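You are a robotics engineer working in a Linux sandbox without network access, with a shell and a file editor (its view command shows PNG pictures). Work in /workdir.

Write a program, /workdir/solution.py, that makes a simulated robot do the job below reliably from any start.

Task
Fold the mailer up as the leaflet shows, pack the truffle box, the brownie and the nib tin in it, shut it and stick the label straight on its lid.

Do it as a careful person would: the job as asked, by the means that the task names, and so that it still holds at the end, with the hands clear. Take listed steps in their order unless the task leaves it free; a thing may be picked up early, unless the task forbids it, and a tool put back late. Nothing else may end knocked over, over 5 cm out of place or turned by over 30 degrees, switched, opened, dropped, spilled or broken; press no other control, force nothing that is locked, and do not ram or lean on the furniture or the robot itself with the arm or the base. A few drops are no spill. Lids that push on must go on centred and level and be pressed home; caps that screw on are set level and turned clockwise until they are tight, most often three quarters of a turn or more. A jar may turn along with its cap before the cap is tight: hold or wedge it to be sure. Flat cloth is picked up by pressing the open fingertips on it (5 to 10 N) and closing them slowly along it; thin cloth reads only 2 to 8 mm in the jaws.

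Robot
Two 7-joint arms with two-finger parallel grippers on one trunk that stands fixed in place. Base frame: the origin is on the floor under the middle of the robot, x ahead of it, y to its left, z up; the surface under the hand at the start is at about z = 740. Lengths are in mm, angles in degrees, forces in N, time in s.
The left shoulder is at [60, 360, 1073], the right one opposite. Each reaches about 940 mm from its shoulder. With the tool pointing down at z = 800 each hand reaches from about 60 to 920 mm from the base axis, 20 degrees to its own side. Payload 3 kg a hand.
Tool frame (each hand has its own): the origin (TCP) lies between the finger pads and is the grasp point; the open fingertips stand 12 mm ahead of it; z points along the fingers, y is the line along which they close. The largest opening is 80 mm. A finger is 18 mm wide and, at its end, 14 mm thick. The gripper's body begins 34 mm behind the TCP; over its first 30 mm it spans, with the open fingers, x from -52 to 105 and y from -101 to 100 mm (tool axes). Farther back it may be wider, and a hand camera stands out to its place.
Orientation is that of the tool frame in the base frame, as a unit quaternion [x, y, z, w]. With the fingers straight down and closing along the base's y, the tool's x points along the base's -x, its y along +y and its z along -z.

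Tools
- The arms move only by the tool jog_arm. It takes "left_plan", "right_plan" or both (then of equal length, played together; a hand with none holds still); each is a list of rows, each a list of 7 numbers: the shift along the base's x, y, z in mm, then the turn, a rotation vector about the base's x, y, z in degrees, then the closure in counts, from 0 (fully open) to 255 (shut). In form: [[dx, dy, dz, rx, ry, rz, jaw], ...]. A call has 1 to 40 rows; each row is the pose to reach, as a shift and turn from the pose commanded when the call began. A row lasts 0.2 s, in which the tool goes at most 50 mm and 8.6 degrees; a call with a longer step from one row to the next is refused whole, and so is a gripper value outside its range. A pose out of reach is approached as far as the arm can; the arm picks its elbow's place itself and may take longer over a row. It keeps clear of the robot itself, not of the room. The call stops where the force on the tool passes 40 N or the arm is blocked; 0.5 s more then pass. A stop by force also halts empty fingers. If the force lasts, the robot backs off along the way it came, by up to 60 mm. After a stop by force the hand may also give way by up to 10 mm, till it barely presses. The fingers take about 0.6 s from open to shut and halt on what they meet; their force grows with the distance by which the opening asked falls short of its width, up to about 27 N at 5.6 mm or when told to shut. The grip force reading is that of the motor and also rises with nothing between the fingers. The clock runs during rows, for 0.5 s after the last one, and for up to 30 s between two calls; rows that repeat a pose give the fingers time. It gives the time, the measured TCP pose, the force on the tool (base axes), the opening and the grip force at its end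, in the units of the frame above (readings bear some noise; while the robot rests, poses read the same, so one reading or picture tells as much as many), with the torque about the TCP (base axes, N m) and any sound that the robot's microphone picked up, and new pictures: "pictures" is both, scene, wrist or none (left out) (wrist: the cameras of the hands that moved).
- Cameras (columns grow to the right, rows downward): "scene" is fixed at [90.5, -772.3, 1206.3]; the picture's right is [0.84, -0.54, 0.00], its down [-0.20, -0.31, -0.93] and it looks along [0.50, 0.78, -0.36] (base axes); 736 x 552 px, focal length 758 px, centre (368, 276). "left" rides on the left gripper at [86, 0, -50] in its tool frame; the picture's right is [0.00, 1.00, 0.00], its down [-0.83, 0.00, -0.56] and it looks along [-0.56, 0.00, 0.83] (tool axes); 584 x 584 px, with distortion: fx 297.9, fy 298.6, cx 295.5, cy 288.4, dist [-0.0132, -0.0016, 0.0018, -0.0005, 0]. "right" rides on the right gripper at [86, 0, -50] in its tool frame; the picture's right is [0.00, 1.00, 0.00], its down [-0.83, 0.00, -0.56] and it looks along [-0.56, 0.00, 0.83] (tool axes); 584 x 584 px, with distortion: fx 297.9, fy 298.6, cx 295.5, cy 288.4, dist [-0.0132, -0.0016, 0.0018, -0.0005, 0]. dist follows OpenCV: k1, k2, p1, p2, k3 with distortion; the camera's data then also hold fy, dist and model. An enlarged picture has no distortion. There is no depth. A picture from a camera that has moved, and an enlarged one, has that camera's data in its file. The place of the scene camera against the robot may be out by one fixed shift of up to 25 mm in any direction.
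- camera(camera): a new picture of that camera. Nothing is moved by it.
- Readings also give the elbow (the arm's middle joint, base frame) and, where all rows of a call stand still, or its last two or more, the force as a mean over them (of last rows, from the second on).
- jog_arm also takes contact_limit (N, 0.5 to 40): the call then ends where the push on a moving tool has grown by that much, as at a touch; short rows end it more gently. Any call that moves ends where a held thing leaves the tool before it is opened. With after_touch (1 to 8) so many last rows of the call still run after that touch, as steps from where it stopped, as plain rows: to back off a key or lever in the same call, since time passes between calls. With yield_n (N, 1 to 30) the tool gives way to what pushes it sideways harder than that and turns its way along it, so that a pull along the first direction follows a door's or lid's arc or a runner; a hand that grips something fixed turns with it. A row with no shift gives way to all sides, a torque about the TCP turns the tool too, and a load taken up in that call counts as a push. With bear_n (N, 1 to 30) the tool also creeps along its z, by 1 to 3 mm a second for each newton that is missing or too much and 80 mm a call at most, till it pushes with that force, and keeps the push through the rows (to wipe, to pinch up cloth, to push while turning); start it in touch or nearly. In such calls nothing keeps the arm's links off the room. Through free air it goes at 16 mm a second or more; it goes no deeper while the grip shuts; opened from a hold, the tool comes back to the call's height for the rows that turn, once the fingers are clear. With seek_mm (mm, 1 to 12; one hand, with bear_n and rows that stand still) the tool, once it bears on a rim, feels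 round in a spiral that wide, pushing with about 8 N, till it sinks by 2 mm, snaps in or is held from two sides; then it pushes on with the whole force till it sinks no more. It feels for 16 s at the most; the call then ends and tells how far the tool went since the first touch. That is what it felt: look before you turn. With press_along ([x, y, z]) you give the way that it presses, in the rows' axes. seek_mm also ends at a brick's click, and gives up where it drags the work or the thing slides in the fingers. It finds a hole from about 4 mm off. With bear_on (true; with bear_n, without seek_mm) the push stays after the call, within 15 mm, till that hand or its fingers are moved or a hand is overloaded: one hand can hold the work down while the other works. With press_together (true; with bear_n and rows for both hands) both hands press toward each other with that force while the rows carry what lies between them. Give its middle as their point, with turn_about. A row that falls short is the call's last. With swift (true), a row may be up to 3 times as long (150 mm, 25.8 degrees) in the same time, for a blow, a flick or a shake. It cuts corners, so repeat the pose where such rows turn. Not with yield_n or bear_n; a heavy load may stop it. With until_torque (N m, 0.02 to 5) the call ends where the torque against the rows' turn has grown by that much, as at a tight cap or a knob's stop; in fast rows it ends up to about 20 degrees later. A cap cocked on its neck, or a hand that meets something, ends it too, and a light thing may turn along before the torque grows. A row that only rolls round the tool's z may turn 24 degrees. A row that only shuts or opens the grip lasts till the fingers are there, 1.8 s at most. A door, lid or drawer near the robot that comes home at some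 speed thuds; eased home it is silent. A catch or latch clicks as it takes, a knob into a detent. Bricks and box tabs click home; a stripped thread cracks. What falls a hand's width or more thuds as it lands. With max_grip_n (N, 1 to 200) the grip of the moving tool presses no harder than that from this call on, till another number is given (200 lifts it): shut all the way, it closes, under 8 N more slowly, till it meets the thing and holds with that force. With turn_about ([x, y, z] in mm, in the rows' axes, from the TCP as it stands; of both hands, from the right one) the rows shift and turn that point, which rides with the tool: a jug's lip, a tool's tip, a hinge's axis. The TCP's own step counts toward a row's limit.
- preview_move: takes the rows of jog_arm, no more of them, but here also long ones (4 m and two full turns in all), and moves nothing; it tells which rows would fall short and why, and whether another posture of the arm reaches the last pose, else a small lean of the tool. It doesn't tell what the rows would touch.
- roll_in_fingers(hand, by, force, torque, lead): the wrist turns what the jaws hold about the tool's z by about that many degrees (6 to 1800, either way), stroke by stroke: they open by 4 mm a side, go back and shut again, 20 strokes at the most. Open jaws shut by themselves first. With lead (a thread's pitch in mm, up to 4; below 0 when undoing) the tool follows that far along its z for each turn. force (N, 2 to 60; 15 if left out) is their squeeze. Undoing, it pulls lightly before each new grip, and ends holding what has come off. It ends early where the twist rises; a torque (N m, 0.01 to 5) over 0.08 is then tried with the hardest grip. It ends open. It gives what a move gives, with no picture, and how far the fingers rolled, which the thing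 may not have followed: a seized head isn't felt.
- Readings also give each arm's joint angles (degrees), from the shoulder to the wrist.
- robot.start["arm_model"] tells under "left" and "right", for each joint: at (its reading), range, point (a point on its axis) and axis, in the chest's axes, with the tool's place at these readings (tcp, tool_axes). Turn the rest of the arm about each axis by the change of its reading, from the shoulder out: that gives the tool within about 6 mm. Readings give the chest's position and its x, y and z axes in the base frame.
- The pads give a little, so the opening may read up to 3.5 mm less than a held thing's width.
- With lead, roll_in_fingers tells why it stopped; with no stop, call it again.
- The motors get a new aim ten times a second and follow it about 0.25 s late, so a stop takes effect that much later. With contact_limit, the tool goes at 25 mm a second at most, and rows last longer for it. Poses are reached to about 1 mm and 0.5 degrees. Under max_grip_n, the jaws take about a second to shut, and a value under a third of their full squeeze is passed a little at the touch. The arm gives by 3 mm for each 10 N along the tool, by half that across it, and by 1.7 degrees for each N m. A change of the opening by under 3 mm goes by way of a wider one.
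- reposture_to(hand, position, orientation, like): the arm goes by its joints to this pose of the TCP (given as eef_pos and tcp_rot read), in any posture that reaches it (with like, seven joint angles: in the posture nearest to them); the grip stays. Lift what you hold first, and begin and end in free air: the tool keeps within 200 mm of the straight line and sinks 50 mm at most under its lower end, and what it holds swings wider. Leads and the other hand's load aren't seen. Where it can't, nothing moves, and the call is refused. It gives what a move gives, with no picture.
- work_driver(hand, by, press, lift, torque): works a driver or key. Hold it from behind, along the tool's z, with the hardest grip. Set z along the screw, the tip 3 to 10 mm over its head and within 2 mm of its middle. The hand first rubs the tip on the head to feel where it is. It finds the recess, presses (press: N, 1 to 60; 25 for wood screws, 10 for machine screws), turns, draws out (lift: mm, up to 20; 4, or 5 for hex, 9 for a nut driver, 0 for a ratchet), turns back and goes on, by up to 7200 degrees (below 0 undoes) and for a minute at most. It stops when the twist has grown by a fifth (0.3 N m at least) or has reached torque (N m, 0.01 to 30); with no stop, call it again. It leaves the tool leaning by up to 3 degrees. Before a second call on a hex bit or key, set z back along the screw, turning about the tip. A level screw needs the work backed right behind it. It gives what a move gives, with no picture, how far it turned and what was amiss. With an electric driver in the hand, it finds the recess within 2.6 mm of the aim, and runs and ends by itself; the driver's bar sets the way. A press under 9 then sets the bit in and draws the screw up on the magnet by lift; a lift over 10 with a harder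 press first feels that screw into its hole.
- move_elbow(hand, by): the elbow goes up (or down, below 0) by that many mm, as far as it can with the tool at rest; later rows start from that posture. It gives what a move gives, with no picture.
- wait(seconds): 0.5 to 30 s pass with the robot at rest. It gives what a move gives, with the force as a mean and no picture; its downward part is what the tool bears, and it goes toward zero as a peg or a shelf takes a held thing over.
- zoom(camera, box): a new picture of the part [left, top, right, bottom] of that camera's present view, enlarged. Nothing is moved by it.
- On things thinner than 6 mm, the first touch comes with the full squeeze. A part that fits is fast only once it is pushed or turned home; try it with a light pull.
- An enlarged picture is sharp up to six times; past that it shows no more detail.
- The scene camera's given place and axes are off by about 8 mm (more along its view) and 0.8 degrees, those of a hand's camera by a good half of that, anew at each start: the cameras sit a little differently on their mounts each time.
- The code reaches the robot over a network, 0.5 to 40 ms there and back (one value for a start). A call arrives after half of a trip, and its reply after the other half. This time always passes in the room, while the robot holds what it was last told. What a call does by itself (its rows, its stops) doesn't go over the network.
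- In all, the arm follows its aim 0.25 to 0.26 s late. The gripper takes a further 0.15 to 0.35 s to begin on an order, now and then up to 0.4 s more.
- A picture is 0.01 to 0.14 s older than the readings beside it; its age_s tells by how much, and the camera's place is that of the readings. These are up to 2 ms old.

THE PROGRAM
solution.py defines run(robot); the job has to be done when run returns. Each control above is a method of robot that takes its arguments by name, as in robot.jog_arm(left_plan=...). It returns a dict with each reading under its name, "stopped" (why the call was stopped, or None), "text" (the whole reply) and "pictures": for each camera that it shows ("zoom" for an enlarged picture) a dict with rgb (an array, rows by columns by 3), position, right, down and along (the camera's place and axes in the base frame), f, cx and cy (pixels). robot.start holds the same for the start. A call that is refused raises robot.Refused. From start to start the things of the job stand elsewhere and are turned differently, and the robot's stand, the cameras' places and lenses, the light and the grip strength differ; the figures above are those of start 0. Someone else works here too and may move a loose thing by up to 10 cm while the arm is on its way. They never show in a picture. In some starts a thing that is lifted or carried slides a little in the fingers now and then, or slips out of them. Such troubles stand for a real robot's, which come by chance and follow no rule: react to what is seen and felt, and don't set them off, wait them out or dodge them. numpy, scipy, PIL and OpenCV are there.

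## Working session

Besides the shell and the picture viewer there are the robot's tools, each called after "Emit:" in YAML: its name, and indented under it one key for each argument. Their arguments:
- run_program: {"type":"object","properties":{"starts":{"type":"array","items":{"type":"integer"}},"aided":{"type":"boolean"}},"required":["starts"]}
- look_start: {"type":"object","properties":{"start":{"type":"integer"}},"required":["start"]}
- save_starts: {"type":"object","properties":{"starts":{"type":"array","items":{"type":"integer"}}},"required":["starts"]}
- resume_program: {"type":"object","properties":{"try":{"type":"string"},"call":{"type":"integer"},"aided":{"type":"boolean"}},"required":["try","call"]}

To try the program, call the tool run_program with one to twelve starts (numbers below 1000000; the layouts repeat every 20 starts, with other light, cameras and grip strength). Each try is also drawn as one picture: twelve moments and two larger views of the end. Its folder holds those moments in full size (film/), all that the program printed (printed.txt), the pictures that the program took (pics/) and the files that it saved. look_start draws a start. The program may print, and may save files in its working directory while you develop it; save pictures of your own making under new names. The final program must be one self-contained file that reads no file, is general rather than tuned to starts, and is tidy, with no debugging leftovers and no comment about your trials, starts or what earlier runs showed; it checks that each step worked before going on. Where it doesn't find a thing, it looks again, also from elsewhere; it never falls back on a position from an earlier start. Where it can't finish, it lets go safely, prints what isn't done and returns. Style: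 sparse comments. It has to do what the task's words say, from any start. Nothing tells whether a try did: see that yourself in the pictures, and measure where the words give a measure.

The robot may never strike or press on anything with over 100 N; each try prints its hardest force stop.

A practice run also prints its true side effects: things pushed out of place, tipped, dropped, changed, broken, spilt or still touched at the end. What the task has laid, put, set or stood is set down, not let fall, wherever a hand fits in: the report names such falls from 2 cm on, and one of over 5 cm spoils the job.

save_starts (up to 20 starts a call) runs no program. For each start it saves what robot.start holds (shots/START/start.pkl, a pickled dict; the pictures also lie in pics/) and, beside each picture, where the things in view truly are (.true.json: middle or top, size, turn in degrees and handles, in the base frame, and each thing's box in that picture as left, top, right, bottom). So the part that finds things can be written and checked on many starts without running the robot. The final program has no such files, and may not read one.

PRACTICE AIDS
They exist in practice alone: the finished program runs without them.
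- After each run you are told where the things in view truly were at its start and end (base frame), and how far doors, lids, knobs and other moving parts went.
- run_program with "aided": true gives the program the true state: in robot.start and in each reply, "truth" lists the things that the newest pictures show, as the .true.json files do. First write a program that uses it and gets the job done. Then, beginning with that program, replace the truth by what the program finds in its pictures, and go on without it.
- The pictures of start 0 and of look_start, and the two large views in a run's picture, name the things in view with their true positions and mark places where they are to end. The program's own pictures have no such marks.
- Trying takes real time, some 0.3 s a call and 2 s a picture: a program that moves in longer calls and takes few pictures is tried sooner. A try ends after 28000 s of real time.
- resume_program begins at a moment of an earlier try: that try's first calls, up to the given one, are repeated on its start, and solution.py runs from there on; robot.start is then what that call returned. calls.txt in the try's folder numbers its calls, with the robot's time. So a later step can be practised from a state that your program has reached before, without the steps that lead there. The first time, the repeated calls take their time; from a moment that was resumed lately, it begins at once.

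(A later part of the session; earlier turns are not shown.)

```bash
cd /workdir; cat src/a_base.py src/b_vision.py
```

```text
"""Folds the mailer, packs the three goods, shuts it and sticks the label on its lid."""
import copy
import re
from contextlib import contextmanager
from itertools import product

import cv2
import numpy as np
from scipy.spatial.transform import Rotation

TABLE = 740.0
TIP = 12.3
UP = np.array([0., 0., 1.])
DOWN = np.diag([-1., 1., -1.])
SIDE = {'left': 1, 'right': -1}
OTHER = {'left': 'right', 'right': 'left'}


class Failed(Exception):
    """A step did not work."""


@contextmanager
def tolerated(what):
    try:
        yield
    except Failed as trouble:
        print(f'Could not {what}: {trouble}')


def vec(*a):
    return np.array(a, float)


def sin(a):
    return np.sin(np.radians(a))


def cos(a):
    return np.cos(np.radians(a))


def wrap(a, period=360):
    return (a + period / 2) % period - period / 2


def rotmat(v):
    return cv2.Rodrigues(np.radians(vec(*v)))[0]


def rotvec(R):
    return np.degrees(Rotation.from_matrix(R).as_rotvec())


def rx(a):
    return rotmat((a, 0, 0))


def ry(a):
    return rotmat((0, a, 0))


def rz(a):
    return rotmat((0, 0, a))


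def rectangle(u0, u1, v0, v1):
    return [(u0, v0), (u1, v0), (u1, v1), (u0, v1)]


def block(x, y, z, n=4):
    return np.stack(np.meshgrid(*(np.linspace(*span, n) for span in (x, y, z))), -1).reshape(-1, 3)


class Frame:
    """Axes on the table; for the mailer u points to the lid and v to its left."""

    def __init__(self, x, y, yaw):
        self.origin, self.yaw, self.R = vec(x, y, TABLE), yaw, rz(yaw)

    def __call__(self, u, v, z):
        return self.origin + self.R @ vec(u, v, z)

    def local(self, p):
        return (p - self.origin) @ self.R


# ---------------------------------------------------------------- seeing

HAND_BODY = [block((-31, 31), (-100, 100), (-100, -34)), block((-52, -29), (-20, 20), (-110, -43)),
             block((-45, 45), (-45, 45), (-260, -100)), block((30, 110), (-18, 18), (-100, -44))]


def finger_blocks(width):
    out = []
    for s in (1, -1):
        pad = s * width / 2, s * (width / 2 + 15)
        out.append(block((-10, 10), pad, (-14, TIP + 1), 2))
        out.append(np.vstack([block((-11, 11), pad, (-14, -6), 2),
                              block((-13, 13), (s * (6 + width / 4), s * (42 + width / 3)), (-40, -34), 2)]))
    return out


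class View:
    """A hand camera's picture without distortion, and which of its pixels the robot hides."""

    def __init__(self, picture, hand, readings, mount):
        self.K = np.array([[picture['f'], 0, picture['cx']], [0, picture['fy'], picture['cy']], [0, 0, 1]])
        self.rgb = cv2.undistort(np.float32(picture['rgb']), self.K, vec(*picture['dist']))
        self.given = vec(*picture['position']), np.c_[picture['right'], picture['down'], picture['along']]
        self.hand, self.mount, self.tones = hand, mount, {}
        self.free = np.zeros(self.rgb.shape[:2], np.uint8)
        self.free[6:525, 6:-6] = 1
        for h in SIDE:
            p, R = vec(*readings[h + '_eef_pos']), Rotation.from_quat(readings[h + '_tcp_rot']).as_matrix()
            blocks = finger_blocks(readings[h + '_grip_width']) + (HAND_BODY if h != hand else [])
            self.hide([b @ R.T + p for b in blocks])
            if h != hand:
                forearm = np.linspace(p - 207 * R[:, 2], readings[h + '_elbow'], 8)
                self.hide([np.vstack([q + block(*[(-55, 55)] * 3, 2) for q in forearm])])

    def pose(self):
        p, R = self.given
        return p + R @ self.mount[:3], R @ rotmat(self.mount[3:])

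    def to_camera(self, points):
        p, R = self.pose()
        return (points - p) @ R

    def pixels(self, q):
        return q @ self.K[:2].T / np.maximum(q[..., 2:], 1)

    def draw(self, solids, shrink=1):
        mask = np.zeros([n // shrink for n in self.free.shape], np.uint8)
        p, R = self.pose()
        for solid in solids:
            q = (solid - p) @ R
            q = q[q[:, 2] > 8]
            if len(q) > 2:
                px = np.clip((self.pixels(q) + .5) / shrink - .5, -4000, 4000)
                cv2.fillConvexPoly(mask, cv2.convexHull(np.int32(px * 8)), 1, shift=3)
        return mask

    def hide(self, solids):
        self.free = self.free * (1 - cv2.dilate(self.draw(solids), np.ones((11, 11))))

    def without(self, *things):
        view = copy.copy(self)
        view.hide([solid for thing in things for solid in thing.solids()])
        return view

    def tone(self, colour):
        if colour not in self.tones:
            self.tones[colour] = np.float32(colour(*cv2.GaussianBlur(self.rgb, (0, 0), .7).transpose(2, 0, 1)))
        return self.tones[colour]


def sample(image, px):
    px = np.float32(px)
    return cv2.remap(np.float32(image), px[..., 0], px[..., 1], cv2.INTER_LINEAR)


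# Each tone is about 1 on its thing and about 0 around it.
def brown(r, g, b):
    return np.clip((r - b) / (r + b + 20) / .27, -.3, 1.2)


def pink(r, g, b):
    return np.clip((r + b - 2 * g) / (r + b + 2 * g + 40) / .13, -.2, 1.2)


def yellow(r, g, b):
    return np.clip(((g - b) / (g + b + 20) - .2) / .33, -.2, 1.2)


def green(r, g, b):
    return np.clip(((g - r) / (g + r + 20) + .1) / .32, -.4, 1.4)


def white(r, g, b):
    grey = np.minimum(np.minimum(r, g), b)
    return np.clip((grey - .6 * np.median(grey)) / (250 - .6 * np.median(grey)) * 1.2, -.2, 1.2)


def paper(r, g, b):
    grey = np.minimum(np.minimum(r, g), b)
    table = np.median(grey[grey > 60])
    return np.clip(np.maximum(.2 + (grey - table) / max(min(255, 1.55 * table) - table, 20), brown(r, g, b) - .25), -.2, 1.2)


def dark(r, g, b):
    grey = np.maximum(np.maximum(r, g), b)
    return np.clip(2.2 - 2.2 * grey / np.median(grey), -.2, 1.2)


def pale(r, g, b):
    return 1 - brown(r, g, b)


class Slab:
    """A convex piece of a thing, with points along the rims of its two faces."""

    def __init__(self, outline, low, high, joint=None, spacing=5):
        self.outline = np.float32(outline)
        self.joint, self.high = joint, high
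        corners = np.c_[self.outline, np.zeros(len(outline))]
        rims = []
        for a, b in zip(corners, np.roll(corners, -1, 0)):
            length = np.linalg.norm(b - a)
            n = max(1, round(length / spacing))
            along = (b - a) / length
            side = np.cross(along, UP)
            side *= np.sign(side @ (a - corners.mean(0)))
            for k in range(n):
                p = a + (b - a) * (k + .5) / n
                rims += [(p + low * UP, along, side, -UP), (p + high * UP, along, side, UP)]
        self.rims = np.array(rims)
        self.solid = np.vstack([corners + low * UP, corners + high * UP, self.rims[::3, 0]])


class Thing:
    """Slabs on hinges. The state is x, y, yaw, z and the hinges' angles; slack is how far each may be off."""

    def __init__(self, name, colour, slabs, hinges=None):
        self.name, self.colour, self.slabs, self.hinges = name, colour, slabs, hinges or {}
        self.index = {k: i for i, k in enumerate(['x', 'y', 'yaw', 'z', *self.hinges])}
        self.state = np.zeros(len(self.index))
        self.slack = np.zeros(len(self.index))
        self.doubt = np.zeros(len(self.index))

    def __getitem__(self, key):
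        return self.state[self.index[key]]

    def expect(self, key, value, slack):
        self.state[self.index[key]], self.slack[self.index[key]] = value, slack

    @property
    def frame(self):
        return Frame(*self.state[:3])

    def placements(self, state):
        F = Frame(*state[:3])
        out = {None: (F.R, F.origin + state[3] * UP)}
        for (name, (parent, pivot, axis)), angle in zip(self.hinges.items(), state[4:]):
            R, p = out[parent]
            Q = rotmat(axis * angle)
            out[name] = R @ Q, p + R @ (pivot - Q @ pivot)
        return out

    def solids(self, state=None):
        placed = self.placements(self.state if state is None else state)
        return [s.solid @ placed[s.joint][0].T + placed[s.joint][1] for s in self.slabs]

    def rims(self):
        """Rim points with their directions, and how each moves with the state."""
        placed = self.placements(self.state)
        rims, motions = [], []
        for slab in self.slabs:
            R, p = placed[slab.joint]
            rim = slab.rims @ R.T
            rim[:, 0] += p
            motion = np.zeros((len(rim), len(self.state), 3))
            motion[:, [0, 1, 3]] = np.eye(3)
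            motion[:, 2] = np.radians(np.cross(UP, rim[:, 0] - placed[None][1]))
            joint = slab.joint
            while joint:
                parent, pivot, axis = self.hinges[joint]
                R, p = placed[parent]
                motion[:, self.index[joint]] = np.radians(np.cross(R @ axis, rim[:, 0] - p - R @ pivot))
                joint = parent
            rims.append(rim)
            motions.append(motion)
        return np.vstack(rims), np.vstack(motions)

    def edges(self, view, reach):
        """Pixel gaps from the model's silhouette to the picture's, with their derivatives."""
        rims, motions = self.rims()
        R = view.pose()[1]
        q = view.to_camera(rims[:, 0])
        along, side, face = (rims[:, i] @ R for i in (1, 2, 3))
        normal = np.cross(q, along)
        a, b = (normal * side).sum(1), (normal * face).sum(1)
        normal *= (np.sign(a + b) / np.maximum(np.hypot(normal[:, 0], normal[:, 1]), 1e-6))[:, None]
        px, out = view.pixels(q), normal[:, :2]
        probe = px[:, None] + out[:, None] * vec(-4, 0, 2.5, 5)[:, None]
        keep = (a * b > 0) & (q[:, 2] > 25) & (sample(view.free, probe).min(1) > .9)
        keep &= sample(view.draw(self.solids()), probe[:, 2:]).max(1) < .3
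        if not keep.any():
            return np.zeros(0), np.zeros(0), np.zeros((0, len(self.state) + 6)), np.zeros(0)
        q, px, out, normal = q[keep], px[keep], out[keep], normal[keep]
        offsets = steps(reach + 2, .5)
        line = px[:, None] + out[:, None] * offsets[:, None]
        profile = sample(view.tone(self.colour), line)
        n = len(offsets) - 3
        drop = sum(profile[:, 3 - k:n - k] - profile[:, 3 + k:n + k] for k in (1, 2, 3)) / 3
        drop *= sample(view.free, line[:, 3:-3]) > .9
        offsets = offsets[3:-3]
        best = 1 + np.argmax((drop * (1 - .5 * (offsets / (reach + 1)) ** 2))[:, 1:-1], 1)
        before, peak, after = (drop[np.arange(len(best)), best + k] for k in (-1, 0, 1))
        gap = offsets[best] + np.clip(.25 * (after - before) / np.maximum(2 * peak - before - after, 1e-4), -.5, .5)
        gain = normal * view.K[0, 0] / q[:, 2:]
        slope = np.c_[np.einsum('nk,njk->nj', gain @ R.T, motions[keep]), -gain, np.radians(np.cross(gain, q))]
        noise = np.hypot(1.2, view.K[0, 0] / q[:, 2] * 1.2)
        return gap, np.clip(peak / .15 - .6, 0, 1), slope, noise

    def fit(self, views, reaches=(12, 8, 5, 3, 3, 2), mounts=None):
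        """Pulls the silhouette onto the pictures; gives the share of it that was found and its size."""
        n = len(self.state)
        spread = np.r_[self.slack, np.tile(vec(4, 4, 7, .4, .4, .4) if mounts else np.full(6, 1e-4), 2)]
        moved = np.zeros(n + 12)
        for reach in reaches:
            H = np.diag(1 / np.maximum(spread, 1e-4) ** 2)
            g, found, total = -H @ moved, 0, 0
            for view in views:
                gap, sure, slope, noise = self.edges(view, reach)
                cols = np.r_[:n, n + 6 * (view.hand == 'right') + np.arange(6)]
                weight = sure / (1 + (gap / (noise * reach / 4)) ** 2) ** 2 / noise ** 2
                H[np.ix_(cols, cols)] += slope.T @ (slope * weight[:, None])
                g[cols] += slope.T @ (gap * weight)
                found += ((sure > .3) & (np.abs(gap) < .9 * noise)).sum()
                total += len(gap)
            step = np.linalg.solve(H, g)
            moved += step
            self.state += step[:n]
            for i, hand in enumerate(mounts or ()):
                mounts[hand] += step[n + 6 * i:n + 6 * i + 6]
        self.doubt = np.sqrt(np.diag(np.linalg.inv(H))[:n])
        return found / max(total, 1), total

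    def scorer(self, views, shrink=4):
        """A function that tells how much more of the thing's colour than of others a state covers."""
        maps = [cv2.resize(np.clip(3 * v.tone(self.colour) - 1.8, -1, 1) * v.free, None,
                           fx=1 / shrink, fy=1 / shrink, interpolation=cv2.INTER_AREA) for v in views]

        def score(state):
            solids = self.solids(state)
            return sum((m * v.draw(solids, shrink)).sum() for v, m in zip(views, maps))
        return score

    def scan(self, score, **spans):
        """Tries every mix of the given changes of the state and keeps the best."""
        changes = np.zeros((np.prod([len(s) for s in spans.values()]), len(self.state)))
        for key, grid in zip(spans, np.meshgrid(*spans.values())):
            changes[:, self.index[key]] = grid.ravel()
        self.state = max(self.state + changes[np.argsort(np.abs(changes).sum(1))], key=score).copy()

    def search(self, views, period=360, cell=3.):
        """Finds the thing anywhere on the table by its top face; gives how well that matched, up to 2."""
        height = max(s.high for s in self.slabs)
        x, y = np.meshgrid(np.arange(140, 1050, cell), np.arange(-680, 680, cell), indexing='ij')
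        ground = np.stack([x, y, np.full_like(x, TABLE + height + self['z'])], -1)
        total, count = np.zeros_like(x), np.full_like(x, .3)
        for view in views:
            q = view.to_camera(ground)
            px = view.pixels(q)
            seen = (sample(view.free, px) > .9) & (q[..., 2] > 20)
            total += seen * np.clip(4 * sample(view.tone(self.colour), px) - 2, -1, 1)
            count += seen
        mosaic = np.float32(total / count)
        radius = max(np.linalg.norm(s.outline, axis=1).max() for s in self.slabs)
        half, best = int(radius / cell) + 7, -9
        for yaw in np.arange(0, period, min(15, 900 / radius)):
            shape = np.zeros((2 * half + 1,) * 2, np.float32)
            for slab in self.slabs:
                cv2.fillConvexPoly(shape, np.int32((slab.outline @ rz(yaw)[1::-1, :2].T / cell + half) * 8), 1, shift=3)
            ring = cv2.dilate(shape, cv2.getStructuringElement(cv2.MORPH_ELLIPSE, (13, 13))) - shape
            match = cv2.filter2D(mosaic, -1, shape / shape.sum() - ring / ring.sum(), borderType=cv2.BORDER_CONSTANT)
            at = np.unravel_index(match.argmax(), match.shape)
            if match[at] > best:
                best, self.state[:3] = match[at], (x[at], y[at], wrap(yaw, period))
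        return best


def make_mailer():
    hinges, slabs = {}, [Slab(rectangle(-56.5, 56.5, -98, 98), 0, 3)]

    def panel(name, parent, pivot, outward, outline):
        hinges[name] = parent, vec(*pivot, 1.5), np.cross(vec(*outward, 0), UP)
        slabs.append(Slab(outline, 0, 3, name))

    corner = [(259 + 22 * sin(a), 59.5 + 22 * cos(a)) for a in (0, 22.5, 45, 67.5, 90)]
    panel('front', None, (-56.5, 0), (-1, 0), rectangle(-116.5, -56.5, -94.7, 94.7))
    panel('back', None, (56.5, 0), (1, 0), rectangle(56.5, 117.5, -94.7, 94.7))
    panel('lid', 'back', (117.5, 0), (1, 0), rectangle(117.5, 227, -87, 87))
    panel('tuck', 'lid', (227, 0), (1, 0), [(227, 81.5), *corner, *[(u, -v) for u, v in corner[::-1]], (227, -81.5)])
    ear = [(2.8, 94.7), (58.3, 94.7), (56.5, 122), (42.5, 146), (2.8, 146)]
    wing = [(3, 0), (5, 10), (10, 20), (20, 32), (33, 43), (48, 51), (84, 51), (103, 0)]
    for side, s in SIDE.items():
        for wall, e in (('front', -1), ('back', 1)):
            panel(f'{side} {wall} ear', wall, (0, 94.7 * s), (0, s), [(e * (56.5 + h), v * s) for h, v in ear])
        panel(f'{side} wing', 'lid', (0, 87 * s), (0, s), [(117.5 + a, (87 + d) * s) for a, d in wing])
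        panel(f'{side} outer', None, (0, 98 * s), (0, s), rectangle(-57, 57, 98 * s, 159.3 * s))
        panel(f'{side} top', f'{side} outer', (0, 159.3 * s), (0, s), rectangle(-55, 55, 159.3 * s, 166 * s))
        panel(f'{side} inner', f'{side} top', (0, 166 * s), (0, s), [(-53, 166 * s), (53, 166 * s), (50, 226 * s), (-50, 226 * s)])
    thing = Thing('mailer', brown, slabs, hinges)
    thing.slack[:3] = 20, 20, 10
    return thing


def make_block(name, colour, length, width, height, z=0, axis=(0, 1, 0)):
    outline = rectangle(-length / 2, length / 2, -width / 2, width / 2)
    if length == width:
        outline = [(width / 2 * cos(a), width / 2 * sin(a)) for a in range(0, 360, 15)]
    hinge = {'tilt': (None, vec(0, 0, height / 2), vec(*axis))}
    thing = Thing(name, colour, [Slab(outline, 0, height, 'tilt')], hinge)
    thing.expect('z', z, 0)
    thing.slack[:3] = 10, 10, 10 * (length != width)
    return thing


def make_leaflet():
    hinge = {'lean': (None, vec(0, 0, 0), vec(0, -1, 0))}
    thing = Thing('leaflet', paper, [Slab(rectangle(0, 315, -210, 210), 0, 1, 'lean', 12)], hinge)
    thing.expect('lean', 57.5, 2)
    thing.slack[:3] = 20, 20, 10
    return thing


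def steps(reach, step):
    n = int(reach / step + .5)
    return step * np.arange(-n, n + 1)


def table_edge(views, nearest):
    """The x of the table's front edge, which lies about where the blank comes nearest to the robot."""
    x, y = np.meshgrid(np.arange(nearest - 100, nearest + 40), steps(450, 10), indexing='ij')
    total, count = 0, 20
    for view in views:
        q = view.to_camera(np.stack([x, y, np.full_like(x, TABLE)], -1))
        px = view.pixels(q)
        seen = (sample(view.free, px) > .9) & (q[..., 2] > 20)
        seen, shade = seen[4:] & seen[:-4], np.log(sample(view.rgb, px) + 20)
        total = total + (np.minimum(np.abs(shade[4:] - shade[:-4]).sum(2), .4) * seen).sum(1)
        count = count + seen.sum(1)
    strong = x[2:-2, 0][total / count > np.median((total / count)[-25:]) + .11]
    return strong.max() - 2 if len(strong) else nearest
```

```bash
cd /workdir; cat src/z_debug.py; cat dev/mock.py; cat dev/mock2.py; cat dev/drift.py; cat dev/kin.py; cat S L
```

```text
import sys, pickle, builtins, time
np.set_printoptions(precision=1, suppress=True, linewidth=220)
_log = open('log.txt', 'w'); _said = {}; _truth = {}; _n = [0]
def print(*a): builtins.print(*a, file=_log, flush=True)
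NAMES = {'front': 'front wall', 'back': 'back wall', 'lid': 'lid', 'tuck': 'tuck flap', **{f'{s} {a}': f'{s} {c}' for s in SIDE for a, c in (('front ear', 'front ear'), ('back ear', 'back ear'), ('wing', 'lid wing'), ('outer', 'outer wall'), ('top', 'wall top'), ('inner', 'inner wall'))}}
def _short(k): return ''.join(w[0] for w in k.split()[:-1]) + k.split()[-1][:3].title()
def _where():
    f = sys._getframe(2)
    while f.f_code.co_name in ('call', '_call', 'play', 'both', 'go', 'bear', 'press', 'shift', 'skim', 'feel', 'hold_down', 'let_go', 'view', '<listcomp>', '_look', 'look', 'look_again', 'seen', '_fit', '_view'): f = f.f_back
    return f'{f.f_code.co_name}+{f.f_lineno - f.f_code.co_firstlineno}'
def _take(r):
    for t in r.get('truth') or (): _truth[t['name']] = t
_call0 = Arms.call
def _call(b, name, **k):
    r = _call0(b, name, **k); _n[0] += 1; _take(r)
    if name == 'camera': return r
    if name == 'move_elbow': print('   elbow', k['hand'], np.round(b.readings[k['hand'] + '_joint angles']), np.round(b.readings[k['hand'] + '_elbow']))
    t = f"[{_n[0]}] {_where()}" + ('' if name == 'jog_arm' else ' ' + name)
    for h in SIDE:
        f = b.force(h)
        if h + '_plan' not in k and h in b.pressing: t += f" ({h[0]}{f.round().astype(int)})"
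        if h + '_plan' in k: t += f" {h[0]}" + (f"F={f.round().astype(int)}" if np.linalg.norm(f) > 2.5 else '') + (f" w={b.width(h):.1f}" if k[h + '_plan'][-1][6] > 160 and b.width(h) > .5 and abs(b.width(h) - 80 * (1 - k[h + '_plan'][-1][6] / 255)) > .6 else '')
    for key, n in NAMES.items():
        a = _truth.get('mailer ' + n, {}).get('now')
        if a is not None and abs(a - _said.get(key, 0)) > 2.9: t += f' {_short(key)}={a:.0f}'; _said[key] = a
    for n in ('mailer', 'small beech board', 'label feeder', 'mailer leaflet', 'brownie', 'truffle box', 'nib tin', 'label'):
        m = _truth.get(n)
        if m:
            p = vec(*m['centre'], wrap(m['yaw'] + 90), m['tilt'])
            if n in _said and np.abs(p - _said[n]).max() > 2.5: t += f" {n.split()[-1][:5]}{p.astype(int)}"; _said[n] = p
            _said.setdefault(n, p)
    t += ''.join(' ~' + l for l in r['text'].split('\n') if 'heard' in l) + ''.join(' !!LEAN ' + l for l in r['text'].split('\n') if 'leant' in l)
    if r.get('stopped'): t += ' !!STOP ' + r['stopped'][:110] + ''.join(f" {b.pose(h)[0].round()} {np.round(b.readings[h + '_joint angles'])}" for h in SIDE if h + '_plan' in k)
    print(re.sub(r'\[ +', '[', re.sub(' +', ' ', t))); return r
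Arms.call = _call
_arrive0 = Arms.arrive
def _arrive(b, h, p, R, borne):
    q, Q = b.pose(h)
    if not borne and (np.linalg.norm(q - p) > 9 or np.linalg.norm(rotvec(Q @ R.T)) > 4) and np.linalg.norm(b.force(h)) < 12: print('  !!SHORT', h, p.round(), (q - p).round(), rotvec(Q @ R.T).round(), np.round(b.readings[h + '_joint angles']), [l for l in b.readings['text'].split('\n') if ':' not in l[:24] or 'row' in l])
    _arrive0(b, h, p, R, borne)
Arms.arrive = _arrive
_view0 = Arms.view; _views = []
def _view(b, h):
    v = _view0(b, h); _views.append(v); v.n = _n[0]; return v
Arms.view = _view
_fit0 = Thing.fit
def _fit(t, views, *a):
    before = t.state.copy(), t.slack.copy(); r = _fit0(t, views, *a)
    m = _truth.get({'board': 'small beech board', 'leaflet': 'x'}.get(t.name, t.name)); s = f'   fit {t.name} {_where()} {r[0]:.2f}/{r[1]} {t.state[:3].round()}'
    if m:
        e = t.state[:3] - vec(*m['centre'][:2], m['yaw'] + 90); e[2] = wrap(e[2], 360 if t.name == 'mailer' else 180) * (t.name != 'nib tin'); s += f' err{e}' + ' !!ERR' * int(np.abs(e).max() > 3.2)
        if t.slack[3]: s += f" z{t['z'] + TABLE - m['foot_top_z'][0]:.1f} tilt{t['tilt']:.0f}/{m['tilt']}"
    for key, n in NAMES.items() if t.name == 'mailer' else ():
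        a = _truth.get('mailer ' + n, {}).get('now')
        if a is not None and (abs(a - t[key]) > 4 or t.slack[t.index[key]] >= 10): s += f' {_short(key)}={t[key]:.0f}/{a:.0f}'
    print(re.sub(r'\[ +', '[', re.sub(' +', ' ', s)))
    for v in views[-2:] if len(views) < 3 else ():
        im = np.uint8(np.clip(v.rgb[..., ::-1], 0, 255)).copy(); im[v.free == 0] //= 2; k = v.draw(t.solids()); im[cv2.dilate(k, np.ones((3, 3))) > k] = 0, 255, 0
        cv2.imwrite(f'o{v.n:03d}_{v.hand[0]}_{t.name[:3]}.jpg', im)
    pickle.dump(dict(name=t.name, before=before, after=t.state, truth=_truth, views=[{**{k: x for k, x in v.__dict__.items() if k != 'tones'}, 'rgb': cv2.imencode('.png', np.uint8(np.clip(v.rgb, 0, 255)))[1], 'free': cv2.imencode('.png', v.free)[1]} for v in views]), open(f'f{_n[0]:03d}_{t.name[:3]}.pkl', 'wb')) if len(views) < 3 or t.name == 'mailer' else 0
    return r
Thing.fit = _fit
_best0 = Job.best_place
def _best(b, tools, fav, shun=()):
    F = _best0(b, tools, fav, shun); pose = vec(*F.origin[:2], F.yaw)[None]; g = b.room(not shun); r = [stretch(h, F(*p), F.R @ R[:, 2]) for h, p, R in tools]
    print('   place', pose[0].round().astype(int), 'edge', round(b.edge), 'card', int(g(b.footprint(), pose)[0]), 'hand', min((int(g(HAND_POINTS @ R.T + vec(*p), pose)[0]), i) for i, (h, p, R) in enumerate(tools)), 'reach', int(min(r)), int(max(r)), *(['shun', min(int(np.linalg.norm(F(u, v, 0)[:2] - s) - l) for u, v, s, l in shun)] if shun else [])); return F
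Job.best_place = _best
_dt0 = drag_tools
def drag_tools(b, poses):
    t = _dt0(b, poses); g = b.room()
    print('   place drag', poses[0].round(), poses[-1].round(), *((h[0], p[:2], round(split(Frame(*poses[12]).R @ R, h)[3]), int(g(HAND_POINTS @ R.T + p + 15 * UP, poses).min())) for h, (p, R) in t.items())); return t
def run(robot):
    b = Job(robot); _take(robot.start); todo = []
    def logged(what, stage):
        def go():
            print(f"=== {what} call {_n[0]} t={b.readings['clock']:.0f}")
            pickle.dump({k: v for k, v in b.__dict__.items() if k not in ('robot', 'readings', 'box', 'leaflet', 'board', 'label', 'feeder', 'goods')} | {'things': [(t.state, t.slack) for t in (b.box, b.leaflet, b.board, b.label, b.feeder, *b.goods)], 'clock': b.readings['clock'], 'what': what, 'n': _n[0]}, open(f's{_n[0]:03d}.pkl', 'wb'))
            return stage()
        return what, go
    todo = [logged(*s) for s in stages(b)][:OPT.get('stop', 99)]
    for d in RESUME:
        if abs(d['clock'] - robot.start['clock']) < 40 and np.linalg.norm(d['aim']['left'][0] - robot.start['left_eef_pos']) < 15:
            for t, (s, k) in zip((b.box, b.leaflet, b.board, b.label, b.feeder, *b.goods), d.pop('things')): t.state, t.slack = s, k
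            todo = todo[[w for w, _ in todo].index(d['what']):]; _n[0] = d['n']; b.__dict__.update(d); break
    try: work(b, todo)
    finally:
        M = _truth.get('mailer')
        if M:
            F = Frame(*M['centre'][:2], M['yaw'] + 90)
            print('END', f"t={b.readings['clock']:.0f}", *(f"{n[:3]}{F.local(vec(*_truth[n]['centre'])).round().astype(int)}{wrap(_truth[n]['yaw'] - M['yaw'], 180):.0f}" for n in ('brownie', 'truffle box', 'nib tin', 'label') if n in _truth), *(f"{_short(k)}={_truth['mailer ' + NAMES[k]]['now']:.0f}" for k in ('lid', 'tuck', 'left inner', 'right inner') if 'mailer ' + NAMES[k] in _truth))
"""dry run: python3 mock.py [start]; checks step limits, reach, hand/hand and hand/table gaps"""
import sys, json, glob, pickle, os, numpy as np
from scipy.spatial.transform import Rotation as Rot
from scipy.spatial import cKDTree
import kin
def boxpts(x, y, z, d=9):
    g = [np.linspace(a, b, max(2, int(abs(b - a) / d) + 1)) for a, b in (x, y, z)]
    P = np.stack(np.meshgrid(*g, indexing='ij'), -1); m = np.ones(P.shape[:3], bool); m[1:-1, 1:-1, 1:-1] = False
    return P[m]
BODY = np.vstack([boxpts((-20, 20), (-85, 85), (-60, -34)), boxpts((-20, 20), (-100, 100), (-60, -41)), boxpts((-31, 31), (-100, 100), (-100, -64)), boxpts((-52, -29), (-20, 20), (-110, -43)), boxpts((73, 110), (-15, 15), (-82, -44)), boxpts((-42, 42), (-42, 42), (-260, -100), 14)])
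class Robot:
    class Refused(Exception): pass
    def __init__(s, k):
        s.start = pickle.load(open(f'/workdir/shots/{k}/start.pkl', 'rb')); T = {}
        for f in glob.glob(f'/workdir/shots/{k}/pics/*.true.json'):
            for t in json.load(open(f))['things']: T[t['name']] = t
        for n in ('left lid wing', 'right lid wing', 'left inner wall', 'right inner wall'): T.setdefault('mailer ' + n, dict(name='mailer ' + n, centre=[0, 0, 0]))
        s.T = T; s.start['mock'] = 1; s.start['truth'] = list(T.values()); s.r = dict(s.start); s.r['left_mean force'] = s.r['right_mean force'] = [0, 0, 0]; s.n = 0
        s.q = {h: s.r[h + '_joint angles'] for h in ('left', 'right')}; s.on = {}
    def pose(s, h): return np.array(s.r[h + '_eef_pos']), Rot.from_quat(s.r[h + '_tcp_rot'])
    def out(s, t=0.): s.n += 1; s.r = dict(s.r, stopped=None, text='', clock=s.r['clock'] + t); return s.r
    def jog_arm(s, **k):
        s.r = dict(s.r); p0 = {h: s.pose(h) for h in s.q}; notes = {}
        plans = {h: k[h + '_plan'] for h in s.q if h + '_plan' in k}; n = len(next(iter(plans.values()))); assert 1 <= n <= 40
        for i in range(n):
            for h, rows in plans.items():
                a = np.array(rows[i]); p, R = p0[h][0] + a[:3], Rot.from_rotvec(np.radians(a[3:6])) * p0[h][1]; q, Q = s.pose(h)
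                d = np.degrees((R * Q.inv()).as_rotvec()); lim = 24 if np.linalg.norm(np.cross(d, R.as_matrix()[:, 2])) < .05 else 8.6
                f = 3 if k.get('swift') else 1
                assert np.linalg.norm(p - q) <= 50 * f and np.linalg.norm(d) <= lim * f and 0 <= a[6] <= 255, (s.n + 1, i, p - q, d)
                s.r[h + '_eef_pos'] = list(p); s.r[h + '_tcp_rot'] = list(R.as_quat()); s.r[h + '_grip_width'] = max(2.7, 80 * (1 - a[6] / 255))
                s.r[h + '_contact_force'] = list(-k['bear_n'] * np.array(k.get('press_along', R.as_matrix()[:, 2]))) if 'bear_n' in k else [0, 0, 0]
                if i % 3 == 2 or i == n - 1:
                    s.q[h], e, m, _ = kin.ik(h, p, R.as_matrix(), s.q[h], 25)
                    if e > 2: s.q[h], e, m, _ = kin.ik(h, p, R.as_matrix(), [*kin.AM[h]['at'][:6], s.q[h][6]], 80)
                    if e > 2: notes[h[0] + ' reach'] = f'{e:.0f} {p.round()} {s.q[h].round()}'
            W = [s.pose(h)[1].apply(BODY) + s.pose(h)[0] for h in s.q]
            g = cKDTree(W[0]).query(W[1], distance_upper_bound=30)[0].min()
            if g < 12: notes['hands'] = min(int(g), notes.get('hands', 99))
            z = min(w[:, 2].min() for w in W) - 740
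            if z < 6: notes['table'] = min(int(z), notes.get('table', 99))
        if notes: print(s.n + 1, notes)
        return s.out(.2 * n + .5)
    def reposture_to(s, hand, position, orientation, like=None):
        s.r = dict(s.r); s.r[hand + '_eef_pos'] = position; s.r[hand + '_tcp_rot'] = orientation; s.q[hand] = like or s.q[hand]; return s.out(3)
    def camera(s, **k): return s.out()
    def zoom(s, **k): return s.out()
    def wait(s, seconds): return s.out(seconds)
if __name__ == '__main__':
    for k in sys.argv[1:] or ['19']:
        src = open('/workdir/solution.py').read(); os.makedirs('/tmp/mock', exist_ok=True); os.chdir('/tmp/mock')
        G = {}; exec(compile(src, 'solution.py', 'exec'), G); r = Robot(int(k))
        if 'carry' in G:
            c0 = G['carry']
            def carry(b, h, M, T, *a, **kw):
                c0(b, h, M, T, *a, **kw); r.T['mailer'].update(centre=list(T.c), yaw=T.yaw - 90)
            G['carry'] = carry
        if 'drag' in G:
            d0 = G['drag']
            def drag(b, M, T):
                d0(b, M, T); r.T['mailer'].update(centre=list(T.c), yaw=T.yaw - 90)
            G['drag'] = drag
        print('--- start', k); G['run'](r); print(r.n, 'calls', round(r.r['clock']), 's', [l.strip() for l in open('log.txt') if '===' in l or 'FAIL' in l])
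"""dry run of src with perfect sight: python3 mock2.py layout..."""
import sys, os, pickle, glob, json, numpy as np
from mock import Robot
LEAF = {0:(701,-154,4),1:(729,-40,9),2:(753,-129,-10),3:(793,-73,2),4:(821,-46,4),5:(814,91,-19),6:(819,150,-13),7:(899,-41,6),9:(766,-35,-17)}
for k in map(int, sys.argv[1:]):
    src = open('/workdir/solution.py').read(); D = '/tmp/mock' + os.environ.get('N', ''); os.makedirs(D, exist_ok=True); os.chdir(D)
    G = {}; exec(compile(src, 'solution.py', 'exec'), G); r = Robot(k); T = r.T; r.start['truth'] = []; r.r['truth'] = []; r.r['left_grip_force'] = 5; r.r['left_elbow'] = [60, 360, 1400]; r.r['right_elbow'] = [60, -360, 1400]
    st = lambda n: (*T[n]['centre'][:2], G['wrap'](T[n]['yaw'] + 90))
    def survey(b):
        b.box.state[:3] = st('mailer'); C = b.box.frame(50, 0, 0); V = G['vec']
        b.station(470, 170, 52); b.station(min(C[0] + 100, 600), 340, 36); b.views_from(lambda h, s: (C + V(0, 190 * s, 200), G['rz'](-10 * s) @ G['sideways'](h, 55)))
        b.edge = round((np.vstack(b.box.solids())[:, 0].min() - 50) / 50) * 50 + 32
        for g in b.goods: g.state[:3] = st(g.name) if g.name in T else st('brownie')
        b.board.state[:3] = *np.mean([g.state[:2] for g in b.goods], 0), b.goods[0]['yaw'] + 90
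        b.label.state[:3] = st('label'); b.feeder.state[:3] = *b.label.frame(43, 0, 0)[:2], b.label['yaw']
        b.leaflet.state[:3] = LEAF.get(k, (b.edge + 480, 0, 0))
    def look(b, *h, **kw):
        if b.box['front'] == 52: b.box.state[4] = 76
        if b.box['back'] == 70: b.box.state[5] = 88
        b.box.slack = np.minimum(b.box.slack, 3)
        return b.box.frame
    G['survey'] = survey; G['Job'].look = look; G['Job'].view = lambda b, h: None; G['Thing'].fit = lambda *a: (1, 100); G['Thing'].scan = lambda *a, **k: 0; G['Thing'].scorer = lambda *a: 0
    G['Job'].width = lambda b, h: max(b.readings[h + "_grip_width"], 38 if b.opening[h] < 29 and sys._getframe(1).f_code.co_name in ('take', 'check_loads') else 5)
    s0 = G['seat_tabs']
    def seat(b, *a):
        b0 = b.bear
        def bear(*x, **y): b.clicks += 1; return b0(*x, **y)
        b.bear = bear; s0(b, *a); del b.bear
    G['seat_tabs'] = seat; r.move_elbow = lambda **k: r.out()
    if os.environ.get('FAST'):
        import kin; kin.ik = lambda h, p, R, q, n: (q, 0, 0, 0)
    print('--- layout', k); G['run'](r); print(''.join(l for l in open('log.txt') if 'place' in l or 'Trouble' in l or 'one' in l or ('===' in l and not os.environ.get('FAST'))), r.n, 'calls', round(r.r['clock']), 's')
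from kin import *
def track(h, q, p, R, W=None, gain=0., it=4):
    lo, hi = np.array(AM[h]['range']).T; q = np.array(q, float); W = np.ones(7) if W is None else np.array(W, float)
    for i in range(it * 4):
        t, Q, P, A = fk(h, q)
        e = np.r_[(p - t) / 1000, Rot.from_matrix(R @ Q.T).as_rotvec()]
        if np.abs(e).max() < 2e-4: break
        J = np.vstack([np.cross(A, t - P).T / 1000, A.T]); free = W.copy()
        for _ in range(2):
            d = free * (J.T @ np.linalg.solve(J * free @ J.T + 1e-6 * np.eye(6), e)); out = (q + np.degrees(d) > hi) | (q + np.degrees(d) < lo)
            if not out.any(): break
            free = free * ~out
        d *= min(1, .04 / np.abs(d).max())
        q = np.clip(q + np.degrees(d), lo, hi)
    return q, np.linalg.norm(e[:3]) * 1000 + np.degrees(np.linalg.norm(e[3:]))
if __name__ == '__main__':
    from t_slide import G
    for q0, goal, n in (([56,22,-6,138,6,20,44], [52,-28,-26,159,48,37,60], 20), ([50,22,-1,138,1,20,48], [42,-28,-26,160,61,47,61], 23), ([65,23,-14,138,14,21,39], [66,-29,-34,157,28,31,67], 17)):
        b = G['Job'].__new__(G['Job']); t, Q, *_ = fk('left', q0); b.aim = {'left': (t, Q)}; b.opening = {'left': 0}
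        rows = b.rows('left', [(t + (0, 0, 110),), (V(*t[:2], 1030),), G['side_view']('left', G['Frame'](380, -60, -1), 210, 290)])
        q = q0; out = []
        for p, R, w in rows: q, e = track('left', q, p, R); out.append(q)
        k = np.argmin([abs(q[4] - goal[4]) for q in out]); print(out[k], goal, '->', out[-1])
    q = [44.6, 0.4, -9.0, 149.8, 0.1, 29.7, 36.2]; t, Q, *_ = fk('left', q)
    for d in ((0, 30, 0), (0, 0, 30), (0, 30, 0), (0, 0, 30)): t = t + d; q, e = track('left', q, t, Q); print(np.round(q, 1).tolist())
import numpy as np, pickle
from scipy.spatial.transform import Rotation as Rot
from scipy.optimize import least_squares
np.set_printoptions(precision=0, suppress=True, linewidth=200)
DOWN = np.diag([-1., 1., -1.])
def rx(a): return Rot.from_euler('x', a, degrees=True).as_matrix()
def ry(a): return Rot.from_euler('y', a, degrees=True).as_matrix()
def rz(a): return Rot.from_euler('z', a, degrees=True).as_matrix()
def V(*a): return np.array(a, float)
AM = pickle.load(open('/workdir/shots/0/start.pkl', 'rb'))['arm_model']
def rod(a, t):
    K = np.array([[0, -a[2], a[1]], [a[2], 0, -a[0]], [-a[1], a[0], 0]])
    return np.eye(3) + np.sin(t) * K + (1 - np.cos(t)) * K @ K
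def fk(h, q):
    m = AM[h]; R = np.eye(3); t = V(0, 0, 1073); P = []; A = []
    for k in range(7):
        a = V(*m['axis'][k]); a /= np.linalg.norm(a); p = V(*m['point'][k])
        P.append(R @ p + t); A.append(R @ a)
        Q = rod(a, np.radians(q[k] - m['at'][k])); t = t + R @ (p - Q @ p); R = R @ Q
    return R @ V(*m['tcp']) + t, R @ np.array(m['tool_axes']).T, np.array(P), np.array(A)
def ik(h, p, R, q0, it=150):
    lo, hi = np.array(AM[h]['range']).T; q = np.array(q0, float)
    for i in range(it):
        t, Q, P, A = fk(h, q)
        e = np.r_[(p - t) / 300, Rot.from_matrix(R @ Q.T).as_rotvec()]
        J = np.vstack([np.cross(A, t - P).T / 300, A.T])
        Ji = J.T @ np.linalg.inv(J @ J.T + 1e-4 * np.eye(6))
        g = 1 / np.maximum(q - lo, 1) ** 2 - 1 / np.maximum(hi - q, 1) ** 2
        g = 20 * g - 0.0015 * V(0, 0, q[2], 0, 0, 0, 0)
        d = Ji @ e + (np.eye(7) - Ji @ J) @ np.clip(g, -.1, .1)
        d *= min(1, .2 / np.abs(d).max())
        q = np.clip(q + np.degrees(d), lo + 1, hi - 1)
    return q, np.linalg.norm(e[:3]) * 300 + np.degrees(np.linalg.norm(e[3:])), min((q - lo).min(), (hi - q).min()), P
def best(h, p, R):
    out = []
    for q7 in (-150, -45, 60):
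        q0 = list(AM[h]['at']); q0[6] = q7
        out.append(ik(h, p, R, q0))
    return min(out, key=lambda o: (o[1] > 2, -o[2]))
if __name__ == '__main__':
    T = [('H2', 'left', (-20, 0, 15), DOWN), ('H2r', 'right', (-20, 0, 15), DOWN),
         ('wing under', 'right', (228, -100, 15), rx(25) @ rz(90) @ DOWN), ('wing top', 'right', (228, -100, 15), rx(42) @ rz(-90) @ DOWN),
         ('tuck', 'right', (290, 0, 12), DOWN),
         ('H3 top', 'left', (0, 160, 18), rx(-45) @ rz(90) @ DOWN), ('H3 under', 'left', (0, 160, 18), rx(-25) @ rz(-90) @ DOWN),
         ('front', 'right', (-126, 50, 12), DOWN), ('lid end', 'right', (-100, -100, 60), rx(25) @ rz(90) @ DOWN),
         ('ear', 'left', (60, 135, 30), rx(-60) @ rz(90) @ DOWN), ('ear', 'left', (-60, 135, 30), rx(-60) @ rz(90) @ DOWN), ('ear in', 'left', (0, 70, 30), rx(-60) @ rz(90) @ DOWN),
         ('side', 'left', (0, 270, 12), DOWN), ('side r', 'right', (0, -270, 12), DOWN), ('pinchf', 'right', (-56, -70, 50), rx(20) @ rz(90) @ DOWN),
         ('wingside', 'left', (40, 90, 125), rx(-80) @ rz(90) @ DOWN)]
    for n, h, p, R in T:
        for x in (390, 530):
            q, e, m, P = best(h, V(x, -30, 740) + p, R)
            print(f'{n:11s}{h:6s}{x} q={q} err={e:.0f} margin={m:.0f} elbow={P[3]} wrist={P[5]}')
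#!/bin/bash
# S run-number : summary of troubles
for d in runs/$1_start*; do echo "## $d"; grep -E 'Trouble|Could not|END|!!STOP|!!SHORT|askew|LEAN|cut short|Error' $d/log.txt | sed -E 's/^\[//; s/ +/ /g; s/stopped in row/row/; s/the force on the tool passed its limit at 40 N \(the readings are from after the.*/F40/; s/Trouble while trying to/TROUBLE/; s/; the commanded pose.*//' | cut -c1-${2:-170} | head -${3:-14}; done
#!/bin/bash
# L run pattern-from pattern-to : condensed log
sed -n "/$2/,/$3/p" runs/$1/log.txt | grep -vE '^\[[0-9]+\] [a-z_]+\+[0-9]+( \([lr]\[[^]]*\]\))? [lr]( [lr])?( \([lr]\[[^]]*\]\))?$' | sed -E 's/fit mailer//; s/^\[//; s/ +/ /g; s/stopped in row/row/; s/the force on the tool passed its limit at 40 N \(the readings are from after the/F40/; s/Trouble while trying to/TROUBLE/' | cut -c1-${4:-150}
```

```bash
cd /workdir; ./S 056 220 20; grep -h -E 'LEAN' runs/05*/log.txt | cut -c1-260 | head -20; ls runs/056_start165 | grep -v -E '^(o|f)[0-9]' | head -40
```

```text
## runs/056_start165
39] lift_front+21 (l[1 1 1]) r Fro=4 maile[413 -50 741 7 0] !!STOP row 3 (left hand): F40
TROUBLE pack the brownie: the mailer is not seen as expected
271] set_down+16 l w=39.6 box[384 -14 778 -1 0] !!STOP row 13 (left hand): the force on the tool changed by as much as was asked
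TROUBLE pack the truffle box: the truffle box does not go in
276] park+3 l w=39.6 r box[396 136 1014 88 54] !!LEAN the left forearm leant on something, up to 49 N !!STOP row 23 (left hand): the arm was blocked (forearm on something outside)
Could not look at the mailer: row 23 (left hand): the arm was blocked (forearm on something outside)
282] set_down+16 l w=39.6 box[383 -15 779 -1 0] !!STOP row 13 (left hand): the force on the tool changed by as much as was asked
TROUBLE pack the truffle box: the truffle box does not go in
287] park+3 l w=39.6 r box[395 107 1013 75 44] !!LEAN the left forearm leant on something, up to 80 N !!STOP row 20 (left hand): the arm was blocked (forearm on something outside)
Could not look at the mailer: row 20 (left hand): the arm was blocked (forearm on something outside)
293] set_down+16 l w=39.6 box[383 -14 779 -1 0] !!STOP row 13 (left hand): the force on the tool changed by as much as was asked
TROUBLE pack the truffle box: the truffle box does not go in
298] park+3 l w=39.6 r box[394 90 1014 67 38] !!LEAN the left forearm leant on something, up to 46 N !!STOP row 18 (left hand): the arm was blocked (forearm on something outside)
Could not look at the mailer: row 18 (left hand): the arm was blocked (forearm on something outside)
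304] set_down+16 l w=39.6 box[383 -15 778 -1 1] !!STOP row 13 (left hand): the force on the tool changed by as much as was asked
TROUBLE pack the truffle box: the truffle box does not go in
309] park+3 l w=39.6 r box[393 81 1015 62 36] !!LEAN the left forearm leant on something, up to 28 N !!STOP row 17 (left hand): the arm was blocked (forearm on something outside)
Could not look at the mailer: row 17 (left hand): the arm was blocked (forearm on something outside)
310] put_back+4 l w=39.6 box[596 242 820 -106 1] !!LEAN the left forearm leant on something, up to 14 N
312] put_back+5 l w=39.6 box[597 240 770 -106 0] !!STOP row 11 (left hand): the force on the tool changed by as much as was asked
## runs/056_start184
56] lift_front+21 (l[0 1 6]) r Bac=3 maile[479 -22 745 10 3] !!STOP row 3 (left hand): F40
END t=644 bro[ 4 0 12]1 tru[ 4 45 21]0 nib[ 1 -40 14]-42 lab[ 3 -20 62]3 Lid=91 Tuc=88 lInn=92 rInn=90
## runs/056_start189
38] lift_front+21 (l[0 1 2]) r Fro=4 maile[400 -44 741 7 0] !!STOP row 3 (left hand): F40
56] lift_front+21 (l[0 1 1]) r Fro=7 maile[406 -44 742 7 0] !!STOP row 2 (left hand): F40
70] lift_front+15 (l[0 -1 3]) r !!STOP row 5 (right hand): F40
310] set_down+16 l w=44.5 tin[420 12 774 -179 0] !!STOP row 12 (left hand): the force on the tool changed by as much as was asked
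END t=677 bro[ 5 -1 12]-3 tru[ 4 42 21]-2 nib[ 4 -42 14]12 lab[ 0 -23 62]4 Lid=91 Tuc=88 lInn=89 rInn=90
## runs/056_start192
61] fold_front+21 l !!STOP row 2 (left hand): F40
TROUBLE fold the front wall: row 2 (left hand): F40
251] set_down+16 l w=28.3 brown[345 49 805 -2 0] !!STOP row 5 (left hand): the force on the tool changed by as much as was asked
TROUBLE pack the brownie: the brownie does not go in
256] park+3 l w=28.3 r brown[354 98 1017 19 13] !!LEAN the left forearm leant on something, up to 28 N !!STOP row 9 (left hand): the arm was blocked (forearm on something outside)
Could not look at the mailer: row 9 (left hand): the arm was blocked (forearm on something outside)
262] set_down+16 l w=28.3 brown[342 49 805 -3 0] !!STOP row 5 (left hand): the force on the tool changed by as much as was asked
TROUBLE pack the brownie: the brownie does not go in
296] set_down+16 l w=39.3 box[338 3 779 -8 0] !!STOP row 12 (left hand): the force on the tool changed by as much as was asked
TROUBLE pack the truffle box: the truffle box does not go in
309] set_down+16 l w=39.3 box[338 1 779 -8 0] !!STOP row 13 (left hand): the force on the tool changed by as much as was asked
TROUBLE pack the truffle box: the truffle box does not go in
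322] set_down+16 l w=39.3 box[338 2 778 -8 0] !!STOP row 13 (left hand): the force on the tool changed by as much as was asked
TROUBLE pack the truffle box: the truffle box does not go in
336] set_down+16 l w=39.3 box[338 1 778 -9 0] !!STOP row 12 (left hand): the force on the tool changed by as much as was asked
TROUBLE pack the truffle box: the truffle box does not go in
346] put_back+5 l w=39.3 box[537 453 770 -11 0] !!STOP row 11 (left hand): the force on the tool changed by as much as was asked
END t=593 bro[ 3 21 12]1 tru[138 518 30]-3 nib[129 352 23]87 lab[ 258 -217 75]-20 Lid=1 Tuc=-0 lInn=90 rInn=90
[276] park+3 l w=39.6 r box[396 136 1014 88 54] !!LEAN the left forearm leant on something, up to 49 N !!STOP stopped in row 23 (left hand): the arm was blocked (forearm on something outside); the commanded pose is now t [396. 148. 1027.] [42. -28. -26. 160. 6
[287] park+3 l w=39.6 r box[395 107 1013 75 44] !!LEAN the left forearm leant on something, up to 80 N !!STOP stopped in row 20 (left hand): the arm was blocked (forearm on something outside); the commanded pose is now t [394. 117. 1027.] [52. -28. -26. 159. 4
[298] park+3 l w=39.6 r box[394 90 1014 67 38] !!LEAN the left forearm leant on something, up to 46 N !!STOP stopped in row 18 (left hand): the arm was blocked (forearm on something outside); the commanded pose is now t [392. 98. 1029.] [58. -28. -27. 158. 38.
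[309] park+3 l w=39.6 r box[393 81 1015 62 36] !!LEAN the left forearm leant on something, up to 28 N !!STOP stopped in row 17 (left hand): the arm was blocked (forearm on something outside); the commanded pose is now t [392. 89. 1030.] [66. -29. -34. 157. 28.
[310] put_back+4 l w=39.6 box[596 242 820 -106 1] !!LEAN the left forearm leant on something, up to 14 N
[256] park+3 l w=28.3 r brown[354 98 1017 19 13] !!LEAN the left forearm leant on something, up to 28 N !!STOP stopped in row 9 (left hand): the arm was blocked (forearm on something outside); the commanded pose is now th [351. 100. 1028.] [-101. 37. 139. 156.
calls.txt
film
film.png
log.txt
pics
printed.txt
s000.pkl
s012.pkl
s021.pkl
s065.pkl
s133.pkl
s178.pkl
s224.pkl
s244.pkl
s255.pkl
s276.pkl
s287.pkl
s298.pkl
solution.py
```

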